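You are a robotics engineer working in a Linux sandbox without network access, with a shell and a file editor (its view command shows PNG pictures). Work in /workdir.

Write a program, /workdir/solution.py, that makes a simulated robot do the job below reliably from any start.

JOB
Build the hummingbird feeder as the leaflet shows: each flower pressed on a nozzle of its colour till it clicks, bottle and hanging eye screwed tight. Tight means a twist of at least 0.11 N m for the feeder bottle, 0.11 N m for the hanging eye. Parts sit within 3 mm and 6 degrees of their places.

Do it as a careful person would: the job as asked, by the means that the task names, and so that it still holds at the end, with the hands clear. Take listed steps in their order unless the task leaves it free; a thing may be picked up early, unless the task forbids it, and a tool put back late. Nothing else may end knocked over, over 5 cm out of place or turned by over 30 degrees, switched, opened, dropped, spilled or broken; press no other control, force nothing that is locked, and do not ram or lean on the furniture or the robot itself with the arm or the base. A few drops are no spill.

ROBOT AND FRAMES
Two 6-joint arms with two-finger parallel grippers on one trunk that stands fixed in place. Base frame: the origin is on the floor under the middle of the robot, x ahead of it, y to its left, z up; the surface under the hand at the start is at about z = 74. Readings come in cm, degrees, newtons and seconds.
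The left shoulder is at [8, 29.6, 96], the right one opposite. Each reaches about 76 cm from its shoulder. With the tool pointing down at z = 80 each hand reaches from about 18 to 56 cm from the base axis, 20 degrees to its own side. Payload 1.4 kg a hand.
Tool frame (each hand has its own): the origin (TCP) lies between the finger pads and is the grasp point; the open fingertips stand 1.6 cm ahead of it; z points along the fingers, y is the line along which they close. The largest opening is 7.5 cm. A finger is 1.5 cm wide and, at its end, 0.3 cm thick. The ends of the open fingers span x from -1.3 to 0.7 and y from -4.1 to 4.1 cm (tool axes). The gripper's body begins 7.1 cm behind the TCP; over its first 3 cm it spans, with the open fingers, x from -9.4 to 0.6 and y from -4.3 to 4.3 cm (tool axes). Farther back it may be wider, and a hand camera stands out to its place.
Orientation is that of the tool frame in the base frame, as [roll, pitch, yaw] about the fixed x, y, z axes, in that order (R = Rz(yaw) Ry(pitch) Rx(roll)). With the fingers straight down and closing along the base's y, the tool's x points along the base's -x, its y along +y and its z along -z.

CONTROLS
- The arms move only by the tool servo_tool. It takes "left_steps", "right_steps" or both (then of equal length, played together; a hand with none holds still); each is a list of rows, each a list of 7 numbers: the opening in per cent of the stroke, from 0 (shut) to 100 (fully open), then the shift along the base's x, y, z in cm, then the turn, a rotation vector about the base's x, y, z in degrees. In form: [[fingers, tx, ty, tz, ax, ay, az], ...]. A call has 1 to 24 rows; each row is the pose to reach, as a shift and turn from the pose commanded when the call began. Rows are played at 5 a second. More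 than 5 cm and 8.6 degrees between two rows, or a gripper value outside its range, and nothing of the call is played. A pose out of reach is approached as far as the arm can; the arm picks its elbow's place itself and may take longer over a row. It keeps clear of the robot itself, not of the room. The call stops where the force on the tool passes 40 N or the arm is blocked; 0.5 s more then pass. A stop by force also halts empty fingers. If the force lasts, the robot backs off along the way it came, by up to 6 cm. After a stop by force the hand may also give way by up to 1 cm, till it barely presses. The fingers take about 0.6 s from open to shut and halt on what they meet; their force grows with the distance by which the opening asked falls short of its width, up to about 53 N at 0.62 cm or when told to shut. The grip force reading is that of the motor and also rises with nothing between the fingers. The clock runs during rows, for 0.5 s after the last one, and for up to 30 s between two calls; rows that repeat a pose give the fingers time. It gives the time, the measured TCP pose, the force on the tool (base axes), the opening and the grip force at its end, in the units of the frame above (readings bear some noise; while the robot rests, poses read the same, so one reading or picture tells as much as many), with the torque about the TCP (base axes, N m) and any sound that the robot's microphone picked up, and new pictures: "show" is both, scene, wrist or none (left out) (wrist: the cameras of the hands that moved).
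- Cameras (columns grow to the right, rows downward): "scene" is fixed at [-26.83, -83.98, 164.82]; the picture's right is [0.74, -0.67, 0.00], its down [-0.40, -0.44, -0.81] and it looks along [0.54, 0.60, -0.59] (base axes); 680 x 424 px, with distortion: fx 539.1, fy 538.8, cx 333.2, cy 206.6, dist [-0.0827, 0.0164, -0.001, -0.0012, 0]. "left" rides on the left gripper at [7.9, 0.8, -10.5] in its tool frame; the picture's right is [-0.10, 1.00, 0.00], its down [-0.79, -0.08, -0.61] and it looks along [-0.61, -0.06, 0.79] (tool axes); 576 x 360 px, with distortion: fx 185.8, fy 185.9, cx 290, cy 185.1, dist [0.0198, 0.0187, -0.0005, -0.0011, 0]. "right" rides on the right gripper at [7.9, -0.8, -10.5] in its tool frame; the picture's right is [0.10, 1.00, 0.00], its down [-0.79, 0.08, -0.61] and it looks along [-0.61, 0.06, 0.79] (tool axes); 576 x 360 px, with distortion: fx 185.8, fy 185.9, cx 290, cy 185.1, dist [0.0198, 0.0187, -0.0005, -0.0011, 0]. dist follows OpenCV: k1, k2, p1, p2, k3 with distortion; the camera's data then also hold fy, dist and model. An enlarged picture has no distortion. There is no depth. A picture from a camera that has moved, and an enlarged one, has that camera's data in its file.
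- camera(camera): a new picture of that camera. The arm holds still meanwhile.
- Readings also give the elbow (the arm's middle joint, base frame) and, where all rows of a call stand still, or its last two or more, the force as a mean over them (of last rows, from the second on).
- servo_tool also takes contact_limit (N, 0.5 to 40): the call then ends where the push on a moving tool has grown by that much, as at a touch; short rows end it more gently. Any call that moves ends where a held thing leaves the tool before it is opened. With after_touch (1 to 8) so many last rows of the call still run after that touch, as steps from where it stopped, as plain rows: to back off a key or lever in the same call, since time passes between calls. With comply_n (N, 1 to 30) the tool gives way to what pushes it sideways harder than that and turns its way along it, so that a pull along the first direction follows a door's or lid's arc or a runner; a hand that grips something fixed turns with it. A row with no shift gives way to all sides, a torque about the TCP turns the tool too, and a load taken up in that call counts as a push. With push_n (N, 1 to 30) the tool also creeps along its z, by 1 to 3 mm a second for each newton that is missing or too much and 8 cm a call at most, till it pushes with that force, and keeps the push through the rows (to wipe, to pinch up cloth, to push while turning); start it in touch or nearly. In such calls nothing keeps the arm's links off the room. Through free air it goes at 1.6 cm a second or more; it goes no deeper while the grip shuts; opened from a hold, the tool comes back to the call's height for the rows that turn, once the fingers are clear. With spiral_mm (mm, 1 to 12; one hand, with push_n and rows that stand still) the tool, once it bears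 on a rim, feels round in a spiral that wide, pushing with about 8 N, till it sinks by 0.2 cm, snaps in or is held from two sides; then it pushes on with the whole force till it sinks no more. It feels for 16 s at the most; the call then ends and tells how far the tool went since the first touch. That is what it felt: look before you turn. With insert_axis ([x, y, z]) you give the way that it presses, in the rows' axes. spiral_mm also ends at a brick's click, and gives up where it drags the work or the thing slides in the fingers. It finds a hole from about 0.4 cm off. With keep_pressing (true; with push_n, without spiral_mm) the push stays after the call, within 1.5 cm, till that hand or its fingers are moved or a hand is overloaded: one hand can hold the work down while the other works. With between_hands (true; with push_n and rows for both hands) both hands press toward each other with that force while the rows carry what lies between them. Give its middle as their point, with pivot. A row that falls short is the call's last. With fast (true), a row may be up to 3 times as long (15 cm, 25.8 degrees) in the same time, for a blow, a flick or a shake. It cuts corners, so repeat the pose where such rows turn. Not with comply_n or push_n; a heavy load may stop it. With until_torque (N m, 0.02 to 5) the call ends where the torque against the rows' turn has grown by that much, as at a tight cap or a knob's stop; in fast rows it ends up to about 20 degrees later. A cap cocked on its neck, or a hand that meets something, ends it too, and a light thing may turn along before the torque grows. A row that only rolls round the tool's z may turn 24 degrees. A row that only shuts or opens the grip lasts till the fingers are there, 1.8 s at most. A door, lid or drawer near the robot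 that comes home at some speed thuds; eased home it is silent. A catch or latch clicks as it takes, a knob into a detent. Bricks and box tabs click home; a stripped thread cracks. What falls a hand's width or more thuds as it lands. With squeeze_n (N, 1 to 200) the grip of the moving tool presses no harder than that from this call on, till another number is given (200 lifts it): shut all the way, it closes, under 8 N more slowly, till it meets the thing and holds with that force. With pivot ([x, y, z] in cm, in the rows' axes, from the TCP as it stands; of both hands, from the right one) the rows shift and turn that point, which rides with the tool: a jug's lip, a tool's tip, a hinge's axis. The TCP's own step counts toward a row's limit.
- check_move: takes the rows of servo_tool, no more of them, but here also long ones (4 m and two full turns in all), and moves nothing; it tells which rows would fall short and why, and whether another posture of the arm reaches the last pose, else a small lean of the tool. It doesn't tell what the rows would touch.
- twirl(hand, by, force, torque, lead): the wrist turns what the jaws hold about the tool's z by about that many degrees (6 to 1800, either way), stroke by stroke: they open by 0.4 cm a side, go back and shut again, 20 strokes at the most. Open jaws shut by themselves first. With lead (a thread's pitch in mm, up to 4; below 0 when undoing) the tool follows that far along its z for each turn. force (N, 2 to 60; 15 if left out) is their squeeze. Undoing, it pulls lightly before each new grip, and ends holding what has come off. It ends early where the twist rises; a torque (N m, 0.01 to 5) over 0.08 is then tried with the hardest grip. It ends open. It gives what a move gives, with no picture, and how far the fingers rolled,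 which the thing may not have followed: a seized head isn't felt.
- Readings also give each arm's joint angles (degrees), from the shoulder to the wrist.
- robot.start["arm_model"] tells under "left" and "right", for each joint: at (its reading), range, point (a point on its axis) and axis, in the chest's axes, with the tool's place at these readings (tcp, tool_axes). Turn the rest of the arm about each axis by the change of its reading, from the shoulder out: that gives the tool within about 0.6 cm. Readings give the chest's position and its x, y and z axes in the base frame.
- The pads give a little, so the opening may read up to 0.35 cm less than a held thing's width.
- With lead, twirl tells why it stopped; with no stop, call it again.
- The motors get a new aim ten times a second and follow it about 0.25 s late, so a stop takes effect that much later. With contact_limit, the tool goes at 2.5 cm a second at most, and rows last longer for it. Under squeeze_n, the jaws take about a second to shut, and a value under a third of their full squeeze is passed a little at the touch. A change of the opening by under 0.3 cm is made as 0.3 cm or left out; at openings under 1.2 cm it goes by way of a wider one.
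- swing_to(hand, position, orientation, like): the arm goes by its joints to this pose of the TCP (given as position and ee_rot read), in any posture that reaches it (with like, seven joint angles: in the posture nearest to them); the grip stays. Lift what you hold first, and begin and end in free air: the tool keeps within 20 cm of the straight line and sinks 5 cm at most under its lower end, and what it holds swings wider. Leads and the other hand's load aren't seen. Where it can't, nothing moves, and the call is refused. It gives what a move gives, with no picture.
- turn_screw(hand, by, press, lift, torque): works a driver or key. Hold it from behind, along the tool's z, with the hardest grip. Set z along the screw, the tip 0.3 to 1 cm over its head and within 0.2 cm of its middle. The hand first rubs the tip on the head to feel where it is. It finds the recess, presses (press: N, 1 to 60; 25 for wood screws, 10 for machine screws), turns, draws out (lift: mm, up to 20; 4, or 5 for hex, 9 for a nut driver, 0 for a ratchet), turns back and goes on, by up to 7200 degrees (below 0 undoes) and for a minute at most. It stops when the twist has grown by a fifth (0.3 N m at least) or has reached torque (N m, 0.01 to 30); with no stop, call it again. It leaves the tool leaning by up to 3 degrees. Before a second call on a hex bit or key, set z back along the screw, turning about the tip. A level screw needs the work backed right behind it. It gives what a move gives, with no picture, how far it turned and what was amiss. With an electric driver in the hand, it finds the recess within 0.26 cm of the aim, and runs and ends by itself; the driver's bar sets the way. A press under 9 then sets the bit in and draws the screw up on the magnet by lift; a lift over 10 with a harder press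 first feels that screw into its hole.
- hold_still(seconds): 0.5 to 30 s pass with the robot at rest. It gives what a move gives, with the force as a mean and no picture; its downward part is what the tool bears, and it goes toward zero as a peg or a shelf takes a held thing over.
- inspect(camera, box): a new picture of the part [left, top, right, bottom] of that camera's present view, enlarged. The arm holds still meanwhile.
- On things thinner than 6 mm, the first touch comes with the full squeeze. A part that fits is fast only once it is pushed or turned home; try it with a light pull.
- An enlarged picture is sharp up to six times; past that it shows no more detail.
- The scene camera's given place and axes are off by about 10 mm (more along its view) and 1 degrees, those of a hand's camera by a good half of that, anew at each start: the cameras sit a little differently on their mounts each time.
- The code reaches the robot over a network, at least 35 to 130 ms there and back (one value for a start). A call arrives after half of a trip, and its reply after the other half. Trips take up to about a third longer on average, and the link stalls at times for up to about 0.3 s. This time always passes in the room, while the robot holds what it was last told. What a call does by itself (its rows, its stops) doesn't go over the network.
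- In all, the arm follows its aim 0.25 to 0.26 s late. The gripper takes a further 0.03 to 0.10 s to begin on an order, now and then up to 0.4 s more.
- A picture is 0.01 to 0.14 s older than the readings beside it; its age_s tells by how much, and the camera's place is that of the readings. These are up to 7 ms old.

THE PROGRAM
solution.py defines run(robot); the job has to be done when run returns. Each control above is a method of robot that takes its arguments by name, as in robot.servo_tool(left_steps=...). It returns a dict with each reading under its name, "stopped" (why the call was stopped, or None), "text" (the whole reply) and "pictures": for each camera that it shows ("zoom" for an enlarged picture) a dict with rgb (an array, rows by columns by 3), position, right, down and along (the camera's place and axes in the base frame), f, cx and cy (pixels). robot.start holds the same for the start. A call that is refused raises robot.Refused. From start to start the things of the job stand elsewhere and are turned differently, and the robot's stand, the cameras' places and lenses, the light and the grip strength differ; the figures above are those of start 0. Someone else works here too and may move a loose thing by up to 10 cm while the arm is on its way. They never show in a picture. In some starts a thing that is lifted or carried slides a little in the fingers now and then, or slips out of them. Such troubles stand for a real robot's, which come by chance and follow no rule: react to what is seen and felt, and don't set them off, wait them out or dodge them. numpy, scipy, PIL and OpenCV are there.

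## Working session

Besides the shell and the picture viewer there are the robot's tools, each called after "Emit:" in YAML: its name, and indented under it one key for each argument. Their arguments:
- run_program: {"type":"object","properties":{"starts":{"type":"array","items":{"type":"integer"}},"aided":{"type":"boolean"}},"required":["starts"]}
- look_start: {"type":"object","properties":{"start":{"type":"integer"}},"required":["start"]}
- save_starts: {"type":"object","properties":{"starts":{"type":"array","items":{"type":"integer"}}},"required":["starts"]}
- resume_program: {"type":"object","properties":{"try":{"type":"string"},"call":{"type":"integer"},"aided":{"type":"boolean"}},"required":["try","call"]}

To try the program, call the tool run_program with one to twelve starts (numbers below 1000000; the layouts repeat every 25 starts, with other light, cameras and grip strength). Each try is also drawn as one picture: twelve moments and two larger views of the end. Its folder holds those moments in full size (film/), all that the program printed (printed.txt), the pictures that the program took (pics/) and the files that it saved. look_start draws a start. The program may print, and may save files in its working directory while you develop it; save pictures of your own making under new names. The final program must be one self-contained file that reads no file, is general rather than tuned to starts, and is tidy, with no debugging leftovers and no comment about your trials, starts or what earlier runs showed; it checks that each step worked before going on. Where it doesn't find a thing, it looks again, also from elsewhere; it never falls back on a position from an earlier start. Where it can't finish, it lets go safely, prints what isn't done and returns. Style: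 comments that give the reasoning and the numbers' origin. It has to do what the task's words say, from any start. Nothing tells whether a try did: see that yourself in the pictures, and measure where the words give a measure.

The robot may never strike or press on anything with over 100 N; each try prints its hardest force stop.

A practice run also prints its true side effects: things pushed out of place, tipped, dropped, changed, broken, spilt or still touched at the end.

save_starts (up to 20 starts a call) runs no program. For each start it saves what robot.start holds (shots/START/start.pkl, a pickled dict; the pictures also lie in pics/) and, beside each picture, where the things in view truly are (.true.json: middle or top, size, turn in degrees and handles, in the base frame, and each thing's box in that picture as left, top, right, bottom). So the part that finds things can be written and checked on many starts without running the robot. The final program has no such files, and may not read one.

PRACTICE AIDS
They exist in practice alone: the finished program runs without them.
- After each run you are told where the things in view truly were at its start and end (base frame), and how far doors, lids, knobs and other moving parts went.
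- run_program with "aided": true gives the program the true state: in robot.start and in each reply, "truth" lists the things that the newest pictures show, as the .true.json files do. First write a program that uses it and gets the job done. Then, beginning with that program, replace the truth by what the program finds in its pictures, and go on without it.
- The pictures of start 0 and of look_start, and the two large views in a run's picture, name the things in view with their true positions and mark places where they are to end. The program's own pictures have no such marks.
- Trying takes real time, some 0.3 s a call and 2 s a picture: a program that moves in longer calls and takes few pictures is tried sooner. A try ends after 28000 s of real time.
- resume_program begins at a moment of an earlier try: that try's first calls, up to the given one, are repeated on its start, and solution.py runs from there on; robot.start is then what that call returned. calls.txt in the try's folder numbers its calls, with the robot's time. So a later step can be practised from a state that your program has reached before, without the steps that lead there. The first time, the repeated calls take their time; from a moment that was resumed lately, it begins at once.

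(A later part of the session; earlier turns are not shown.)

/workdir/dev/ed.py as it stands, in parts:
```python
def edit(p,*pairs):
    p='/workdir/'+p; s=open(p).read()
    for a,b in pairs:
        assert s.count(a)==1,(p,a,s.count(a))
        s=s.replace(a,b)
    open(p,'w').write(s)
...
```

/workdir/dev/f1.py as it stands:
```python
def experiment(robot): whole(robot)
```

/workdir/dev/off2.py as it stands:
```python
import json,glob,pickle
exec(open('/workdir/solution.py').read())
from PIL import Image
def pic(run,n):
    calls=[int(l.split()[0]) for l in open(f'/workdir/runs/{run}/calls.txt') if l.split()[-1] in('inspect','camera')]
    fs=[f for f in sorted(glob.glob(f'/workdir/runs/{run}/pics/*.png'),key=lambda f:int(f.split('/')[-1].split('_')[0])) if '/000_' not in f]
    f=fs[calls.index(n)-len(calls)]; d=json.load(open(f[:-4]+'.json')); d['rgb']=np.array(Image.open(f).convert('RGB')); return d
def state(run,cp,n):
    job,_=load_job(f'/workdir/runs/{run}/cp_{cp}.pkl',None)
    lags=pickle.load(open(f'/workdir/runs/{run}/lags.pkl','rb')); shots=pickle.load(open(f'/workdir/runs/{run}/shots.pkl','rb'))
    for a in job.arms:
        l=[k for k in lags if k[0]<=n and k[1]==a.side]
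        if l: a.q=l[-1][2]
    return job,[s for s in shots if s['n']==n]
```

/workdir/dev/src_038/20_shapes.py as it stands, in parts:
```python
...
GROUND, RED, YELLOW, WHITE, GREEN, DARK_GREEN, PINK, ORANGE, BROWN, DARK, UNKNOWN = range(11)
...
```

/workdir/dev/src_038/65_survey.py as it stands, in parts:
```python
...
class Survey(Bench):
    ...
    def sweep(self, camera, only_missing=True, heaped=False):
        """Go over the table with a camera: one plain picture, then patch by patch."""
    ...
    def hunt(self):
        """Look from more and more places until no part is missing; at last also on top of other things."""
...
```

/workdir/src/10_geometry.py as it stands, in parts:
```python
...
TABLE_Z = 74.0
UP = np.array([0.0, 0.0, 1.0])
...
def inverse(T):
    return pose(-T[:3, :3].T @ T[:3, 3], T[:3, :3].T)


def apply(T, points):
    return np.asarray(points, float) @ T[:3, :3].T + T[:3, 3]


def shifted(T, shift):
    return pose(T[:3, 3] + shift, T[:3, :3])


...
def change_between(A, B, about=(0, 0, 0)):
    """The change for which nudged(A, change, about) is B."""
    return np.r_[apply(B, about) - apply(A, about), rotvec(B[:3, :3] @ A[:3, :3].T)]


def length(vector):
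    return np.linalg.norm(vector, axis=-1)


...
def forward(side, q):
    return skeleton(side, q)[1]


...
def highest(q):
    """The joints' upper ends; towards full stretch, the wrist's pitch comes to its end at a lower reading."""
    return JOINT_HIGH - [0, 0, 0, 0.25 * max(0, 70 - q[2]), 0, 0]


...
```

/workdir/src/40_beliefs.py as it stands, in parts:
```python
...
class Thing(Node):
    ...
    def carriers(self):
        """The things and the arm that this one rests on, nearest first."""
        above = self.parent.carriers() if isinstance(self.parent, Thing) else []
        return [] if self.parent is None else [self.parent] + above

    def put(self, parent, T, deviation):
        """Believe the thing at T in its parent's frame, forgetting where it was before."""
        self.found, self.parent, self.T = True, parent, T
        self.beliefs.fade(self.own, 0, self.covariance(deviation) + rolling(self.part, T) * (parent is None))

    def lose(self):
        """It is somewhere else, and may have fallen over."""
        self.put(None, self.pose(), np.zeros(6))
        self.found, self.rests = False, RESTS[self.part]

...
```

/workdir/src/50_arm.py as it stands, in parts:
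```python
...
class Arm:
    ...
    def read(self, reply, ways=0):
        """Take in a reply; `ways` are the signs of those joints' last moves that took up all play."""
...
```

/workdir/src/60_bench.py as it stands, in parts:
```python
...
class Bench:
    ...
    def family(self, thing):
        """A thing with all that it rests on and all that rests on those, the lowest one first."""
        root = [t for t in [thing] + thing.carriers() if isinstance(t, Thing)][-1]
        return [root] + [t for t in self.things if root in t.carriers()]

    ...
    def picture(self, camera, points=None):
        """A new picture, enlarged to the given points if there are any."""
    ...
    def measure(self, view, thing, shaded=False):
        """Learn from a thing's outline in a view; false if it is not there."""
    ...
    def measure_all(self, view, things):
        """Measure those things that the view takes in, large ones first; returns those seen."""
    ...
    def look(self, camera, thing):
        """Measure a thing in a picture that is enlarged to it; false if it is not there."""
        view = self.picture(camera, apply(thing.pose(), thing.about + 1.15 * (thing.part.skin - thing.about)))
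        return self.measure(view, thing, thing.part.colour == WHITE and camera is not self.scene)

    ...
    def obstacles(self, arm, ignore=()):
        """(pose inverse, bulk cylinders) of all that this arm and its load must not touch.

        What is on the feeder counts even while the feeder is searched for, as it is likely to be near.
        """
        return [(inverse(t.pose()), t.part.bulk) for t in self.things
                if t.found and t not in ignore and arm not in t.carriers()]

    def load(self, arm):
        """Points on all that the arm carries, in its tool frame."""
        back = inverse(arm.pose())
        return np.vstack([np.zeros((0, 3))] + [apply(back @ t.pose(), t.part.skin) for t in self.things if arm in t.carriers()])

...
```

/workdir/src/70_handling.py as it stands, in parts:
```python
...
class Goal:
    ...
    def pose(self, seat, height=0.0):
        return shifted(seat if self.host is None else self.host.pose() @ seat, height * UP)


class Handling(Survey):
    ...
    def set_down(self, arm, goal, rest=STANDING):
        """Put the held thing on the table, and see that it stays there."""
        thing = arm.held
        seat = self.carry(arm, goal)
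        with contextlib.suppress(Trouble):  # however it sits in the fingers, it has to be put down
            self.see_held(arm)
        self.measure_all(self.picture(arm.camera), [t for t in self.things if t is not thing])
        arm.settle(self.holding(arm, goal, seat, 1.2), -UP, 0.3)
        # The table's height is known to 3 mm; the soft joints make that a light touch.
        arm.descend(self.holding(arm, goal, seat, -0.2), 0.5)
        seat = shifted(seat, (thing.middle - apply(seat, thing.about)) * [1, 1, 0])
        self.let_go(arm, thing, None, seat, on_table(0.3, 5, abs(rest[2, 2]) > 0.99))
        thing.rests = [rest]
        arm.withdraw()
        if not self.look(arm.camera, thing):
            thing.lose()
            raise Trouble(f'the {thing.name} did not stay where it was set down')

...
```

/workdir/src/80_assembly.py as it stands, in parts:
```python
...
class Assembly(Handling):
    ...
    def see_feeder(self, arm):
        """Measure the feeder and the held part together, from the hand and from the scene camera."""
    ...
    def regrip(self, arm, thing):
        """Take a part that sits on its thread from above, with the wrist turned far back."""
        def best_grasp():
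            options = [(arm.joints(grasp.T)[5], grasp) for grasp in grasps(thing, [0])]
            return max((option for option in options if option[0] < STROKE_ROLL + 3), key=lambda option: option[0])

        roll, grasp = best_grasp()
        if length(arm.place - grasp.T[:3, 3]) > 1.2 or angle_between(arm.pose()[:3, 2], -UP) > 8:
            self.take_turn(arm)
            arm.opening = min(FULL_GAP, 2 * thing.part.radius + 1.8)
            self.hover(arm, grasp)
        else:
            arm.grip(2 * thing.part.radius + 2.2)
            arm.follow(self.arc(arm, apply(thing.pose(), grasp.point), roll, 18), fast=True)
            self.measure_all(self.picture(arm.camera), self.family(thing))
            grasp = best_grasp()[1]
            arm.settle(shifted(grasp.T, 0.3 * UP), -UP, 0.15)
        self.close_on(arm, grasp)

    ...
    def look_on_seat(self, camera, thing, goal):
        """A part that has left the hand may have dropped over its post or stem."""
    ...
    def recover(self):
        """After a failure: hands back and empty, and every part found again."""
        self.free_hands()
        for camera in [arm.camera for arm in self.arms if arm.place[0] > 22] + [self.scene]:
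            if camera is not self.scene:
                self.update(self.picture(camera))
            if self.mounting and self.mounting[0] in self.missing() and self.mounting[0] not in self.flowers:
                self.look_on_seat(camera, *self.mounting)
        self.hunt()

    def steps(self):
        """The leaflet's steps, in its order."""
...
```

View /workdir/pics/a.png

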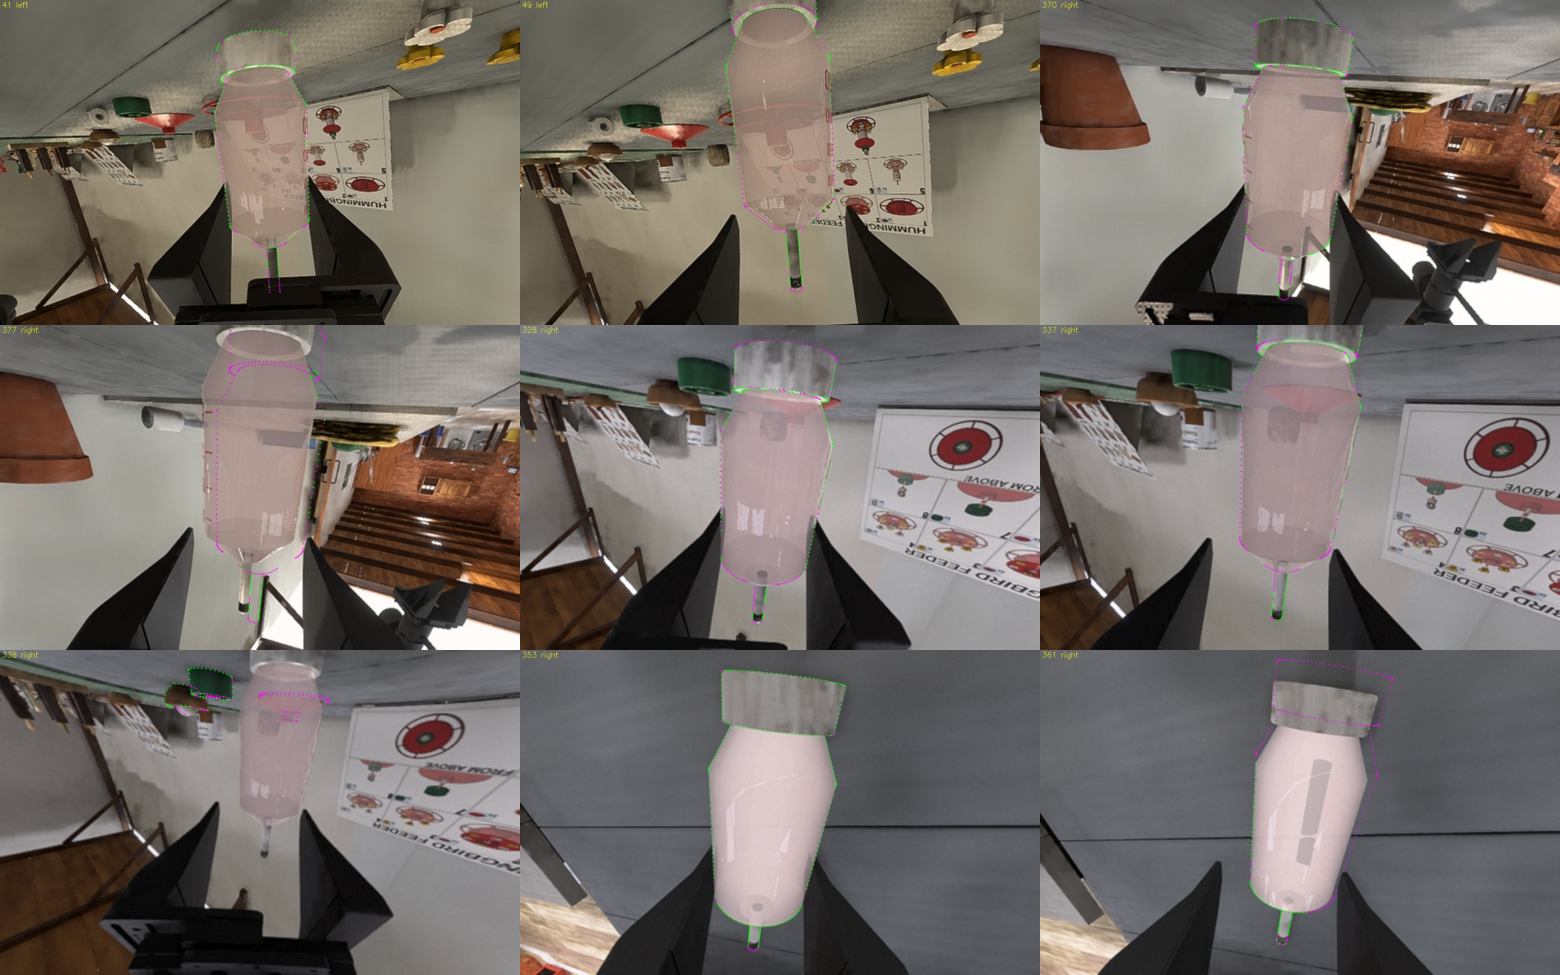

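```bash
cd /workdir; dev/rg 038_start136 299 303 | grep "bottle\|\] r n"; echo;  dev/rg 038_start136 338 341 | grep "bottle\|\] [rl] n"; echo; dev/rg 038_start136 436 448 | grep "bottle\|basin\|\] r n"; echo; dev/rg 038_start136 526 546 | grep -v "flower\|cup\|eye"
```

```text
  [299] fetch bottle
  [299] pick right bottle slant80 tilt10 at[ 48 -26  77]
   [302] r n19 at[ 51.57 -25.53  86.42] off[ 3.1   0.34 -0.22] F[-12.1, -2.3, -3.9] T[0.09, -0.87, -0.03] g7.07  
   [303] r n20 at[ 15.07 -55.7  100.72] off[-0.78 -0.27  1.23] F[2.6, -4.3, 2.4] T[0.05, 0.05, 0.01] g7.07  
  [303] fetch bottle
  [303] pick right bottle slant80 tilt14 at[ 48 -26  77]

   [340] r n26 at[33.57 -7.2  97.01] off[ 0.29 -0.47 -0.6 ] F[0.3, 0.2, -1.4] T[-0.03, -0.07, -0.07] g6.65  
      fit[341] right bottle n105 q0.87 s0.4 d[ 0.07 -0.01 -0.06  0.12 -0.06 -0.63] sd[10.   10.    0.17] -> [0.12 0.07 0.14]
  [341] fetch bottle
  [341] pick right bottle slant90 tilt20 at[ 56 -23  77]

   [436] r n4 at[29.53 -7.86 89.13] off[0.89 1.67 1.69] F[2.1, 1.2, 8.1] T[0.22, -0.23, 0.08] g5.47  
   [437] r n2 at[29.59 -7.71 89.21] off[0.64 0.27 0.74] F[-0.9, -1.4, 2.8] T[0.09, -0.16, 0.0] g5.47  
   [438] r n3 at[29.54 -7.74 89.17] off[0.59 0.24 0.69] F[-0.5, -2.7, 0.6] T[0.01, 0.0, -0.02] g6.69  
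  [438] stroke right bottle basin  push10 [0.1, 0.09, 0.11, 0.08, 0.13, 0.08] z89.17 224/0
  [438] regrip right bottle
   [439] r n3 at[29.49 -7.73 89.19] off[0.54 0.25 0.71] F[-1.4, -1.5, 1.7] T[0.02, -0.02, -0.03] g7.49  
   [440] r n14 at[30.3  -7.21 89.17] off[-0.1  -0.31 -0.37] F[3.1, 3.0, 1.1] T[-0.04, 0.08, -0.07] g7.49 {'fast': True} 
      fit[441] right basin n292 q0.08 s2.1 d[-0.49 -0.6  -0.04 -0.11  0.1  -0.  ] sd[0.38 0.38 0.14] -> [0.04 0.04 0.1 ]
      fit[441] right bottle n65 q0.13 s0.9 d[ 0.22 -0.11 -0.1   0.03  0.02  0.  ] sd[0.38 0.38 0.2 ] -> [0.1  0.06 0.13]
   [442] r n8 at[30.22 -7.64 89.57] off[ 0.28 -0.16  0.56] F[0.4, -0.1, 2.9] T[-0.08, 0.02, 0.02] g7.49  
   [443] r n5 at[30.13 -7.57 89.32] off[ 0.2  -0.14  0.61] F[-2.6, -3.2, 1.0] T[0.0, -0.1, -0.03] g7.49  
   [444] r n3 at[30.03 -7.66 89.17] off[ 0.1  -0.22  0.45] F[-0.7, -0.2, 1.2] T[0.02, -0.01, 0.0] g4.6 {'squeeze_n': 40} 
   [445] r n2 at[30.01 -7.7  89.15] off[0.5  0.11 0.69] F[0.1, 0.1, 1.6] T[0.18, -0.05, -0.07] g4.6  
   [446] r n3 at[29.95 -7.73 89.12] off[0.44 0.07 0.65] F[-0.7, -1.6, 0.3] T[-0.02, -0.05, -0.06] g5.81  
   [447] r n5 at[29.46 -7.88 92.35] off[ 0.13 -0.25 -0.6 ] F[1.3, 0.4, -2.8] T[0.01, -0.07, 0.1] g5.81  
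      fit[448] right basin n286 q0.11 s1.3 d[ 0.32  0.35 -0.05  0.07 -0.06  0.  ] sd[0.38 0.38 0.15] -> [0.04 0.04 0.11]
      fit[448] right bottle n66 q0.12 s1.9 d[ 0.46 -0.45 -0.15  0.11  0.08 -0.  ] sd[0.38 0.38 0.2 ] -> [0.1  0.07 0.14]
      fit[448] right basin n219 q0.79 s0.6 d[-0.04  0.12  0.09 -0.11  0.05 -0.  ] sd[10.   10.    0.15] -> [0.02 0.02 0.04]
  [448] regrip right bottle

      fit[526] scene basin n209 q0.80 s0.5 d[-0.01 -0.01  0.01 -0.08  0.04  0.  ] sd[0.04 0.24 0.22] -> [0.01 0.09 0.09]
      fit[526] scene hood n186 q0.81 s3.4 d[ 0.27 -0.01 -0.16  0.15  0.48 -0.02] sd[0.09 0.25 0.18] -> [0.01 0.17 0.11]
      fit[526] scene bottle n137 q0.78 s1.0 d[ 0.    0.22 -0.16  0.08  0.01  0.  ] sd[0.04 0.24 0.19] -> [0.01 0.21 0.17]
   [527] r n7 at[30.3  -8.76 98.92] off[0.   0.03 0.4 ] F[2.3, -1.1, 1.6] T[-0.03, 0.1, 0.07] g2.66  
   [528] r n8 at[30.44 -9.01 99.02] off[ 0.08 -0.23  0.37] F[0.1, -1.8, 1.1] T[-0.04, 0.03, 0.05] g2.66  
   [529] r n8 at[30.36 -9.02 99.17] off[-0.01 -0.25  0.49] F[0.3, -1.3, 1.4] T[-0.06, 0.07, 0.06] g2.66  
   [530] r n8 at[30.45 -8.9  99.05] off[ 0.07 -0.14  0.38] F[0.5, -1.4, -0.1] T[0.02, 0.0, 0.06] g2.66  
      fit[531] right hood n222 q0.69 s0.6 d[-0.03 -0.    0.02  0.   -0.07  0.  ] sd[0.05 0.05 0.05] -> [0.01 0.01 0.01]
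      fit[532] right hood n161 q0.74 s0.4 d[-0.01 -0.01 -0.   -0.02  0.03 -0.  ] sd[0.05 0.05 0.04] -> [0.02 0.02 0.02]
      fit[532] right bottle n0 q0.00 s0.0 d[0. 0. 0. 0. 0. 0.] sd[0.13 0.13 0.12] -> 0
      fit[533] scene basin n205 q0.80 s0.6 d[ 0.    0.1  -0.1  -0.07  0.07  0.  ] sd[0.04 0.24 0.22] -> [0.01 0.1  0.09]
      fit[533] scene hood n187 q0.84 s2.1 d[ 0.19 -0.05 -0.    0.12  0.19 -0.02] sd[0.1  0.26 0.19] -> [0.01 0.17 0.12]
      fit[533] scene bottle n129 q0.79 s1.0 d[ 0.01  0.23 -0.17  0.08  0.02  0.  ] sd[0.04 0.24 0.19] -> [0.01 0.21 0.17]
   [534] r n8 at[30.43 -8.84 98.97] off[ 0.08 -0.09  0.27] F[-1.0, -2.2, -0.7] T[0.03, 0.04, 0.06] g2.66  
      fit[535] right hood n222 q0.66 s0.5 d[-0.02 -0.    0.01 -0.03 -0.07  0.  ] sd[0.05 0.04 0.05] -> [0.01 0.01 0.01]
      fit[536] right hood n161 q0.77 s0.4 d[-0.01 -0.01 -0.01 -0.    0.02  0.  ] sd[0.05 0.05 0.04] -> [0.02 0.02 0.02]
      fit[536] right bottle n0 q0.00 s0.0 d[0. 0. 0. 0. 0. 0.] sd[0.09 0.11 0.1 ] -> 0
      fit[537] scene basin n205 q0.80 s0.6 d[ 0.    0.09 -0.09 -0.06  0.06  0.  ] sd[0.04 0.24 0.22] -> [0.01 0.1  0.09]
      fit[537] scene hood n184 q0.88 s1.3 d[ 0.08 -0.05  0.04  0.06  0.14 -0.01] sd[0.07 0.25 0.17] -> [0.01 0.17 0.12]
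      fit[537] scene bottle n129 q0.80 s1.0 d[ 0.01  0.23 -0.17  0.07  0.01  0.  ] sd[0.03 0.24 0.19] -> [0.01 0.21 0.17]
  [537] align right    off[0.03 0.07 6.73] err[-0.05 -0.14 -0.12] tilt0
   [538] r n17 at[31.07 -8.08 96.95] off[0.76 0.67 1.85] F[0.4, 0.8, 7.1] T[-0.12, 0.15, 0.05] g2.66  
   [539] r n7 at[31.33 -7.83 96.93] off[0.77 1.13 2.53] F[-1.0, 0.7, 8.1] T[-0.16, 0.14, -0.01] g2.66  
  [539] slip_on right    False off[1.09 1.27 4.74] F[-1.0, 0.7, 8.1] 
   [540] r n8 at[30.2  -8.99 99.32] off[-0.2   0.1  -0.72] F[-0.1, 0.8, -2.8] T[0.06, -0.03, -0.04] g2.66  
      fit[541] right hood n222 q0.67 s0.2 d[-0.02 -0.    0.01 -0.1   0.06  0.  ] sd[0.13 0.11 0.15] -> [0.01 0.01 0.01]
      fit[542] right hood n159 q0.74 s0.3 d[-0.   -0.01 -0.01  0.03  0.   -0.  ] sd[0.06 0.05 0.05] -> [0.02 0.02 0.02]
      fit[542] right bottle n0 q0.00 s0.0 d[0. 0. 0. 0. 0. 0.] sd[0.26 0.26 0.13] -> 0
      fit[543] scene basin n205 q0.80 s0.4 d[ 0.05  0.12 -0.06  0.    0.04 -0.  ] sd[0.23 0.33 0.22] -> [0.01 0.1  0.09]
      fit[543] scene hood n187 q0.84 s1.9 d[ 0.2  -0.02 -0.    0.16  0.17 -0.02] sd[0.11 0.26 0.19] -> [0.01 0.17 0.12]
      fit[543] scene bottle n130 q0.79 s1.0 d[-0.    0.23 -0.17  0.1  -0.01  0.  ] sd[0.06 0.24 0.2 ] -> [0.01 0.21 0.17]
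   [544] r n7 at[30.43 -8.83 99.09] off[ 0.06 -0.1   0.52] F[0.3, -0.2, 1.4] T[-0.02, 0.01, 0.02] g2.66  
      fit[545] right hood n222 q0.70 s0.4 d[-0.01 -0.    0.01 -0.05 -0.04  0.  ] sd[0.05 0.05 0.05] -> [0.01 0.01 0.01]
      fit[546] right hood n159 q0.75 s0.3 d[-0.01 -0.01 -0.01 -0.    0.01  0.  ] sd[0.05 0.05 0.04] -> [0.02 0.02 0.02]
      fit[546] right bottle n0 q0.00 s0.0 d[0. 0. 0. 0. 0. 0.] sd[0.1  0.13 0.11] -> 0
```

```bash
cd /workdir; python3 - <<'E'
import sys; sys.path.insert(0,'dev')
from ed import *
edit('src/40_beliefs.py',
('''        """It is somewhere else, and may have fallen over."""
        self.put(None, self.pose(), np.zeros(6))
''','''        """It is somewhere else, and may have fallen over. The best guess is the table right below."""
        T = self.pose()
        self.put(None, shifted(T, (TABLE_Z - apply(T, self.part.skin)[:, 2].min()) * UP), np.zeros(6))
'''))
edit('src/60_bench.py',
('''        What is on the feeder counts even while the feeder is searched for, as it is likely to be near.
        """
        return [(inverse(t.pose()), t.part.bulk) for t in self.things
                if t.found and t not in ignore and arm not in t.carriers()]
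''','''        A lost thing counts at its last place while it is searched for, as it is likely to be near.
        """
        return [(inverse(t.pose()), t.part.bulk) for t in self.things if t not in ignore and arm not in t.carriers()]
'''),
("        return self.measure(view, thing, thing.part.colour == WHITE and camera is not self.scene)",
 "        return self.measure(view, thing, thing.part.colour in (WHITE, PINK) and camera is not self.scene)"))
edit('src/70_handling.py',
("        if not self.look(arm.camera, thing):\n            thing.lose()","        if not self.look(arm.camera, thing) and not self.look(self.scene, thing):\n            thing.lose()"))
edit('src/80_assembly.py',
('''            self.measure_all(self.picture(arm.camera), self.family(thing))
            grasp = best_grasp()[1]
''','''            if not self.measure_all(self.picture(arm.camera), self.family(thing)):
                self.see_feeder(arm)
            grasp = best_grasp()[1]
'''),
('''                self.look_on_seat(camera, *self.mounting)
        self.hunt()
''','''                self.look_on_seat(camera, *self.mounting)
        self.sweep(self.scene)
        self.hunt()
'''))
E
python3 - <<'E'
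exec(open('/workdir/dev/off2.py').read())
import pickle
L=pickle.load(open(f'/workdir/runs/038_start136/lags.pkl','rb'))
for r in L:
    if 300<=r[0]<=303: print(r[0],r[1],'q',r[2].round(1),'cmd',r[3].round(1),'aim',r[4].round(1),r[7],r[8], highest(r[4]))
E
cat src/35_search.py src/30_vision.py
```

```text
# ---------------------------------------------------------------- searching

CELL = 0.4
TABLE_CELLS = grid(np.arange(18, 82, CELL), np.arange(-62, 62, CELL), [TABLE_Z]).reshape(160, -1, 3)


def resting(tilt, height):
    """A part at rest on the table: the tilt of its axis and the height of its foot."""
    return pose([0, 0, TABLE_Z + height], ry(tilt))


# The ways in which parts come to rest, the most upright first. They follow from the shapes.
STANDING = resting(0, 0)
FLOWER_RESTS = [STANDING, resting(68, .83), resting(180, 2.03)]
RESTS = {BASIN: [STANDING], COVER: [STANDING], HOOD: [STANDING], DISH: [STANDING],
         CUP: [STANDING, resting(90, 2.23), resting(180, 1.9)], YELLOW_FLOWER: FLOWER_RESTS, WHITE_FLOWER: FLOWER_RESTS,
         BOTTLE: [STANDING, resting(90, 2.81)], EYE: [STANDING, resting(86, 1.2) @ pose(R=rz(90)), resting(106, 1.45)]}
# The least sum of quality and likeness for a find; it lies between what a part scores and what
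# other things score for it. A plain shape also fits on a richer one (the hood on the cover, the
# eye on a flower or the ball), so the rich ones are searched for first.
LEAST_SCORE = {BASIN: 1.48, COVER: 1.5, HOOD: 1.76, CUP: 1.35, YELLOW_FLOWER: 1.38, DISH: 1.12,
               BOTTLE: 1.38, WHITE_FLOWER: 1.15, EYE: 1.15}


def rolling(part, T):
    """The covariance of a part's turn about its axis: a lying flower stays on one petal, on two or in between."""
    axis = np.r_[0, 0, 0, T[:3, 2]]
    return np.outer(axis, axis) * 18 ** 2 * (RESTS[part] is FLOWER_RESTS and abs(T[2, 2]) < 0.8)


def blobs(view, part, z):
    """Places at the height z where a view has a patch of the part's colour and size, best first."""
    places = TABLE_CELLS + (z - TABLE_Z) * UP
    pixels, tint = view.pixels(places), TINT[part.colour]
    size = min(part.radius, 6) / CELL
    colour = cv2.GaussianBlur(sample(view.tints, pixels) @ tint / (tint @ tint), (0, 0), 0.4 * size)
    # A patch stands out from two thirds of its surroundings; a sunbeam or the leaflet's edge does not.
    around = [ndimage.shift(colour, step[:2], order=0, mode='nearest') for step in circle(1.9 * size, 0, 12)]
    merit = colour - np.sort(around, 0)[-4]
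    peaks = (merit == cv2.dilate(merit, np.ones((7, 7)))) & view.shows(pixels) & (merit > 0.09)
    return places[peaks][np.argsort(-merit[peaks])]


def likeness(view, part, T, others, riders):
    """The correlation of the tints in and round a part with those that it should add to the picture.

    It is 0 if more than a quarter of the part is hidden or outside the picture.
    """
    corners, margin = view.pixels(apply(T, part.skin)), 0.8 * view.scale(T[:3, 3]) + 2
    pixels = grid(*np.linspace(corners.min(0) - margin, corners.max(0) + margin, 44).T)
    rays, shown = view.rays(pixels), view.shows(pixels, 0)
    distance, colour, tints = cast([(part.solids, T)] + [(solids, T @ U) for solids, U in riders], view.place, rays)
    other_distance, other_colour, behind = cast(others, view.place, rays)
    inside = colour != GROUND
    free = shown & ((other_distance > distance) | (other_colour == GROUND))
    around = shown & ~inside & (other_colour != UNKNOWN)
    if (free & inside).sum() <= 0.75 * inside.sum() or around.sum() < 10:
        return 0.0
    seen, expected = sample(view.tints, pixels[None])[0] - behind, (tints - behind) * inside[:, None]
    seen = seen - np.median(seen[around], 0)
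    seen[~inside, 2] = np.maximum(seen[~inside, 2], 0)  # a shadow beside the part does not speak against it
    weights = [1, 1, 0.7]  # sun and shadow make brightness less telling than colour
    return unit((seen[free] * weights).ravel()) @ unit((expected[free] * weights).ravel())


def sighting(view, part, rest, place, others, riders=(), sway=2):
    """(score, pose, rest) of a part that rests with its middle near a place, turned in any way.

    `riders` are the bodies that sit on the part, in its frame; `sway` is the doubt of its tilt.
    """
    def fit_near(T, doubt):
        return Fit(view, part.solids, part.middle, T, doubt + rolling(part, T), others + [(solids, T @ U) for solids, U in riders])

    period = part.period if abs(rest[2, 2]) > 0.99 else 360
    count = max(1, int(np.ceil(period / 40)))
    place = view.at_height(view.pixels(place), apply(rest, part.middle)[2])
    # A camera that is two degrees off misjudges the distance of a place on the table by 5 %.
    doubt = np.diag([0.2 + 0.1 * max(2 * part.radius, part.height)] * 3 + [sway, sway, 1 + period / count / 4]) ** 2
    doubt[:3, :3] += np.outer(place - view.place, place - view.place) * 0.05 ** 2
    turns = [pose(R=rz(period * k / count)) @ rest for k in range(count)]
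    best = max((fit_near(shifted(T, place - apply(T, part.middle)), doubt) for T in turns), key=lambda fit: fit.quality)
    best = max(best, fit_near(best.T, doubt / 4), key=lambda fit: fit.quality)
    return best.quality + likeness(view, part, best.T, others, riders), best.T, rest


# ------------------------------------------------------------------ vision

def picture_pose(picture):
    """The pose of the camera as it was read when the picture was taken."""
    u, _, v = np.linalg.svd(np.array([picture['right'], picture['down'], picture['along']]).T)
    return pose(picture['position'], u @ v)


class View:
    """A picture, with the lens and the believed pose T of the camera that took it."""

    def __init__(self, picture, camera):
        self.camera, self.T = camera, camera.pose()
        self.size = np.array(picture['rgb'].shape[1::-1])
        self.focal = np.array([picture['f'], picture.get('fy', picture['f'])])
        self.centre = np.array([picture['cx'], picture['cy']])
        self.lens = picture.get('dist', np.zeros(5))
        self.rgb = cv2.GaussianBlur(picture['rgb'].astype(np.float32), (0, 0), 0.7)
        # Redness, yellowness and log brightness: steps in them do not depend on how bright the light is.
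        r, g, b = cv2.split(self.rgb)
        total = r + g + b + 12
        tints = np.dstack([(r - g) / total, ((r + g) / 2 - b) / total, 0.3 * np.log(total)])
        self.tints = cv2.GaussianBlur(tints, (0, 0), 0.7)

    @property
    def place(self):
        return self.T[:3, 3]

    def distort(self, xy):
        k1, k2, p1, p2, k3 = self.lens
        x, y = xy[..., 0], xy[..., 1]
        r = np.minimum(x * x + y * y, 4)
        gain = 1 + r * (k1 + r * (k2 + r * k3))
        return np.stack([x * gain + 2 * p1 * x * y + p2 * (r + 2 * x * x),
                         y * gain + p1 * (r + 2 * y * y) + 2 * p2 * x * y], -1)

    def pixels(self, points):
        seen = (np.asarray(points, float) - self.place) @ self.T[:3, :3]
        return self.distort(seen[..., :2] / np.maximum(seen[..., 2:], 1e-3)) * self.focal + self.centre

    def rays(self, pixels):
        aim = np.clip((np.asarray(pixels, float) - self.centre) / self.focal, -3, 3)
        xy = aim
        for _ in range(8):
            xy = xy + 0.85 * (aim - self.distort(xy))
        return unit(np.concatenate([xy, np.ones_like(xy[..., :1])], -1) @ self.T[:3, :3].T)

    def at_height(self, pixels, z):
        rays = self.rays(pixels)
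        return self.place + rays * (z - self.place[2]) / np.minimum(rays[..., 2:], -1e-3)

    def shows(self, pixels, margin=3):
        return ((pixels > margin) & (pixels < self.size - 1 - margin)).all(-1)

    def scale(self, point):
        """Pixels per cm at a point."""
        return self.focal[0] / max((point - self.place) @ self.T[:3, 2], 1)


def sample(image, pixels):
    return cv2.remap(image, pixels.astype(np.float32), None, cv2.INTER_LINEAR, borderMode=cv2.BORDER_REPLICATE)


class Outline:
    """Points of a body at which the picture should change from one known colour to another."""

    def __init__(self, view, solids, T, others, spacing=4):
        self.view = view
        scale = view.scale(apply(T, solids[0].middle))
        lines = [s.contours(apply(inverse(T), view.place), spacing / scale) for s in solids if s.colour != UNKNOWN]
        local, directions = [np.vstack(part) for part in zip(*lines)]
        points = apply(T, local)
        pixels = view.pixels(points)
        keep = view.shows(pixels)
        local, directions, points, pixels = local[keep], directions[keep], points[keep], pixels[keep]
        normals = unit(view.pixels(points + 0.01 * directions @ T[:3, :3].T) - pixels)[:, ::-1] * [1, -1]
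        rays, distance = unit(points - view.place), length(points - view.place)
        aside = view.rays(pixels + 0.25 * normals) - view.rays(pixels)
        both = cast([(solids, T), *others], view.place, unit(np.vstack([rays - aside, rays + aside])))
        depth, colour, tint = [a.reshape(2, len(rays), *a.shape[1:]) for a in both]
        step = tint[1] - tint[0]
        # In shade, white plastic and bare metal may be as grey as the table, or darker; even so, their rims mostly show.
        white = np.diff((colour == WHITE) * 1.0, axis=0)[0]
        faint = (white != 0) & (length(step) < 0.12)
        step[faint] = np.outer(white[faint], [0, 0, 0.12])
        # A ray a quarter of a pixel inside a round outline meets the surface a little before it.
        in_sight = np.abs(depth.min(0) - distance) < max(0.35, 1.5 / np.sqrt(scale))
        keep = (length(step) > 0.085) & (colour != UNKNOWN).all(0) & in_sight
        self.local, self.normals, step = local[keep], normals[keep], step[keep]
        depth = np.minimum(depth[:, keep], 1e3)
        self.outward = np.where(np.abs(depth[1] - depth[0]) > 0.1, np.sign(depth[1] - depth[0]), 0)
        self.step = step / (step * step).sum(1, keepdims=True)
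        # Sun and shadow can turn a step in brightness round, but not a step in colour.
        self.fickle = length(step[:, :2]) < 0.1
        self.trust = np.where((colour[0] == colour[1]) | faint, 0.4, 1.0)[keep]

    def __len__(self):
        return len(self.local)

    def rises(self, steps, rows=slice(None)):
        """Steps of tint across the points, as shares of the steps expected there."""
        rise = np.einsum('nsk,nk->ns', steps, self.step[rows])
        return np.where(self.fickle[rows, None], np.maximum(rise, -0.5 * rise), rise)

    def scores(self, pixels, width, rows):
        """How well the steps fit for each of many placings (points x placings x 2)."""
        across = width * self.normals[rows, None]
        steps = sample(self.view.tints, pixels + across) - sample(self.view.tints, pixels - across)
        return np.average(np.tanh(self.rises(steps, rows) / 0.5), 0, self.trust[rows])

    def edges(self, pixels, reach):
        """The matching edge across each point, to a fraction of a pixel, and a weight for it."""
        s = np.arange(-reach - 1.5, reach + 1.6, 0.5)
        line = sample(self.view.tints, pixels[:, None] + s[:, None] * self.normals[:, None])
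        rise = self.rises(line[:, 4:] - line[:, :-4])
        peak = (rise[:, 1:-1] >= rise[:, :-2]) & (rise[:, 1:-1] > rise[:, 2:])
        rise, s = rise[:, 1:-1], s[3:-3]
        merit = np.where(peak, np.tanh(rise / 0.3) * (1 - 0.5 * (s / (reach + 0.5)) ** 2), 0)
        best = merit.argmax(1)
        weight = np.where(merit.max(1) > 0, np.clip((rise[np.arange(len(best)), best] - 0.05) / 0.12, 0, 1), 0)
        # Blur mixes the plain colours evenly, so the edge's exact place is taken from those.
        offset, s = s[best], np.arange(-2, 2.1, 0.5)
        for _ in range(2):
            line = sample(self.view.rgb, pixels[:, None] + (offset[:, None] + s)[..., None] * self.normals[:, None])
            rise = np.maximum(np.einsum('nsk,nk->ns', np.diff(line, axis=1), line[:, -1] - line[:, 0]), 0) ** 3 + 1e-9
            offset = offset + rise @ (s[1:] - 0.25) / rise.sum(1)
        return pixels + offset[:, None] * self.normals, weight


class Fit:
    """Where a body's outline best matches a picture, near the pose `expected`.

    `doubt` is the covariance of the change (see nudged) from that pose; `seen` is a pose that
    is already known to match roughly. The result is the change and its covariance, the share of
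    the outline that lies on edges (`quality`) and how many standard deviations the change
    amounts to (`surprise`).
    """

    def __init__(self, view, solids, about, expected, doubt, others, seen=None):
        self.view, self.solids, self.about, self.expected, self.others = view, solids, about, expected, others
        self.doubt, self.change, self.quality, self.count, self.surprise = doubt, np.zeros(6), 0.0, 0, 0.0
        # The shapes are true to about 0.25 mm.
        self.tolerance = max(0.8, 0.025 * view.scale(apply(expected, about)))
        if seen is not None:
            self.change = change_between(expected, seen, about)
        if seen is not None or self.scan():
            self.refine()

    @property
    def T(self):
        return nudged(self.expected, self.change, self.about)

    def outline(self, spacing=4):
        return Outline(self.view, self.solids, self.T, self.others, spacing)

    def misfit(self, outline, edges, change):
        pixels = self.view.pixels(apply(nudged(self.expected, change, self.about), outline.local))
        return ((pixels - edges) * outline.normals).sum(1)

    def scan(self):
        """Try changes on a grid within three standard deviations, finer each time."""
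        outline = self.outline(5)
        if len(outline) < 10:
            return False
        rows = np.linspace(0, len(outline) - 1, min(len(outline), 90)).astype(int)
        root = np.linalg.cholesky(self.doubt)
        effect = slopes(lambda c: self.misfit(outline, 0, c), np.zeros(6)) @ root
        _, strength, axes = np.linalg.svd(effect / np.sqrt(len(outline)), full_matrices=False)
        best, span = np.zeros(6), 3 * strength
        while span.max() > 1.5:
            pitch = 1.2
            while np.prod(2 * (span // pitch) + 1) > 3000:
                pitch *= 1.1
            trials = best + grid(*[np.arange(-n, n + 1) * pitch for n in span // pitch]) / (strength + 1e-9)
            changes = (trials @ axes) @ root.T
            turns = Rotation.from_rotvec(np.radians(changes[:, 3:])).as_matrix()
            arms = (outline.local[rows] - self.about) @ self.expected[:3, :3].T
            points = np.einsum('sij,nj->nsi', turns, arms) + changes[:, :3] + apply(self.expected, self.about)
            merit = outline.scores(self.view.pixels(points), max(1.5, 0.9 * pitch), rows) - 0.006 * (trials ** 2).sum(1)
            best, self.change = trials[merit.argmax()], changes[merit.argmax()]
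            span = np.minimum(span, 1.2 * pitch)
        return True

    def refine(self):
        """Robust least squares on the edges. A seventh unknown lets all edges lie a little
        outside or inside the true outline, as blur and glare make them."""
        prior = np.zeros((7, 7))
        prior[:6, :6], prior[6, 6] = np.linalg.inv(self.doubt), 1 / (0.4 * self.tolerance) ** 2
        x = np.r_[self.change, 0]
        for reach in np.array([3.5, 2.5, 2, 2]) + self.tolerance - 0.8:
            outline = self.outline()
            if len(outline) < 10:
                return
            edges, weight = outline.edges(self.view.pixels(apply(self.T, outline.local)), reach)
            J = np.c_[slopes(lambda c: self.misfit(outline, edges, c), x[:6]), outline.outward]
            for _ in range(3):
                misfit = self.misfit(outline, edges, x[:6]) + x[6] * outline.outward
                w = 0.5 * weight * outline.trust / (1 + (2 * misfit / reach) ** 2) ** 2 / self.tolerance ** 2
                H = J.T @ (J * w[:, None]) + prior
                x = x - np.linalg.solve(H, J.T @ (w * misfit) + prior @ x)
            self.change = x[:6]
        self.covariance, self.count = np.linalg.inv(H)[:6, :6], len(outline)
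        self.quality = np.average((np.abs(misfit) < self.tolerance) & (weight > 0.3), weights=outline.trust)
        self.surprise = np.sqrt(self.change @ prior[:6, :6] @ self.change)Traceback (most recent call last):
  File "<stdin>", line 5, in <module>
NameError: name 'highest' is not defined
```

```bash
cd /workdir; dev/mk f1.py; cp -r src dev/src_047; python3 - <<'E'
exec(open('/workdir/dev/off2.py').read())
import pickle
L=pickle.load(open(f'/workdir/runs/038_start136/lags.pkl','rb'))
for r in L:
    if 300<=r[0]<=303: print(r[0],r[1],'q',r[2].round(1),'cmd',r[3].round(1),'aim',r[4].round(1),r[7],r[8], highest(r[4]))
# gate check: innovations of free moves in all logs
import glob
big=[]
for d in sorted(glob.glob('/workdir/runs/038*')):
    for r in pickle.load(open(d+'/lags.pkl','rb')):
        if r[7] is None:
            s=change_between(forward(r[1],r[3]),forward(r[1],r[2]+r[5]*r[6])); big.append((length(s[:3]),d[-3:],r[0]))
big.sort(reverse=True); print(len(big),[(round(a,1),b,c) for a,b,c in big[:40]])
E
```

```text
301 left q [67.5 10.3 88.3 81.7  0.8  2.7] cmd [68.1  9.7 89.1 81.7  0.9  2.9] aim [67.8 10.6 88.7 81.3  0.6  2.6] None travel [110. 118. 175.  88.  88. 118.]
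302 right q [ 7.  61.3 37.4 79.6 -0.1  3.2] cmd [ 7.1 61.4 38.3 86.3 -0.1  3.9] aim [ 6.8 60.6 38.7 85.9 -0.3  3.6] None travel [110.   118.   175.    80.17  88.   118.  ]
303 right q [-70.9   8.8  86.2  80.3  -1.    2. ] cmd [-69.5   6.1  91.8  74.8  -1.3  -0.1] aim [-69.2   7.4  91.8  76.4  -1.2   0.4] 0 travel [110. 118. 175.  88.  88. 118.]
2377 [(np.float64(7.4), '125', 390), (np.float64(4.6), '125', 393), (np.float64(4.0), '131', 267), (np.float64(3.4), '129', 388), (np.float64(3.1), '136', 302), (np.float64(3.0), '125', 373), (np.float64(2.9), '125', 396), (np.float64(2.8), '125', 399), (np.float64(2.6), '129', 385), (np.float64(2.5), '125', 388), (np.float64(2.4), '131', 295), (np.float64(2.4), '131', 268), (np.float64(2.3), '131', 277), (np.float64(2.3), '131', 288), (np.float64(2.2), '131', 309), (np.float64(2.1), '131', 319), (np.float64(2.1), '131', 289), (np.float64(2.0), '131', 296), (np.float64(1.9), '131', 297), (np.float64(1.9), '125', 402), (np.float64(1.9), '131', 298), (np.float64(1.9), '131', 317), (np.float64(1.8), '131', 284), (np.float64(1.8), '129', 377), (np.float64(1.8), '129', 391), (np.float64(1.8), '129', 378), (np.float64(1.8), '125', 376), (np.float64(1.8), '129', 379), (np.float64(1.7), '131', 318), (np.float64(1.7), '129', 380), (np.float64(1.7), '131', 291), (np.float64(1.6), '131', 290), (np.float64(1.6), '131', 311), (np.float64(1.6), '129', 373), (np.float64(1.5), '131', 312), (np.float64(1.5), '136', 352), (np.float64(1.5), '136', 324), (np.float64(1.4), '131', 275), (np.float64(1.4), '136', 304), (np.float64(1.4), '131', 310)]
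```

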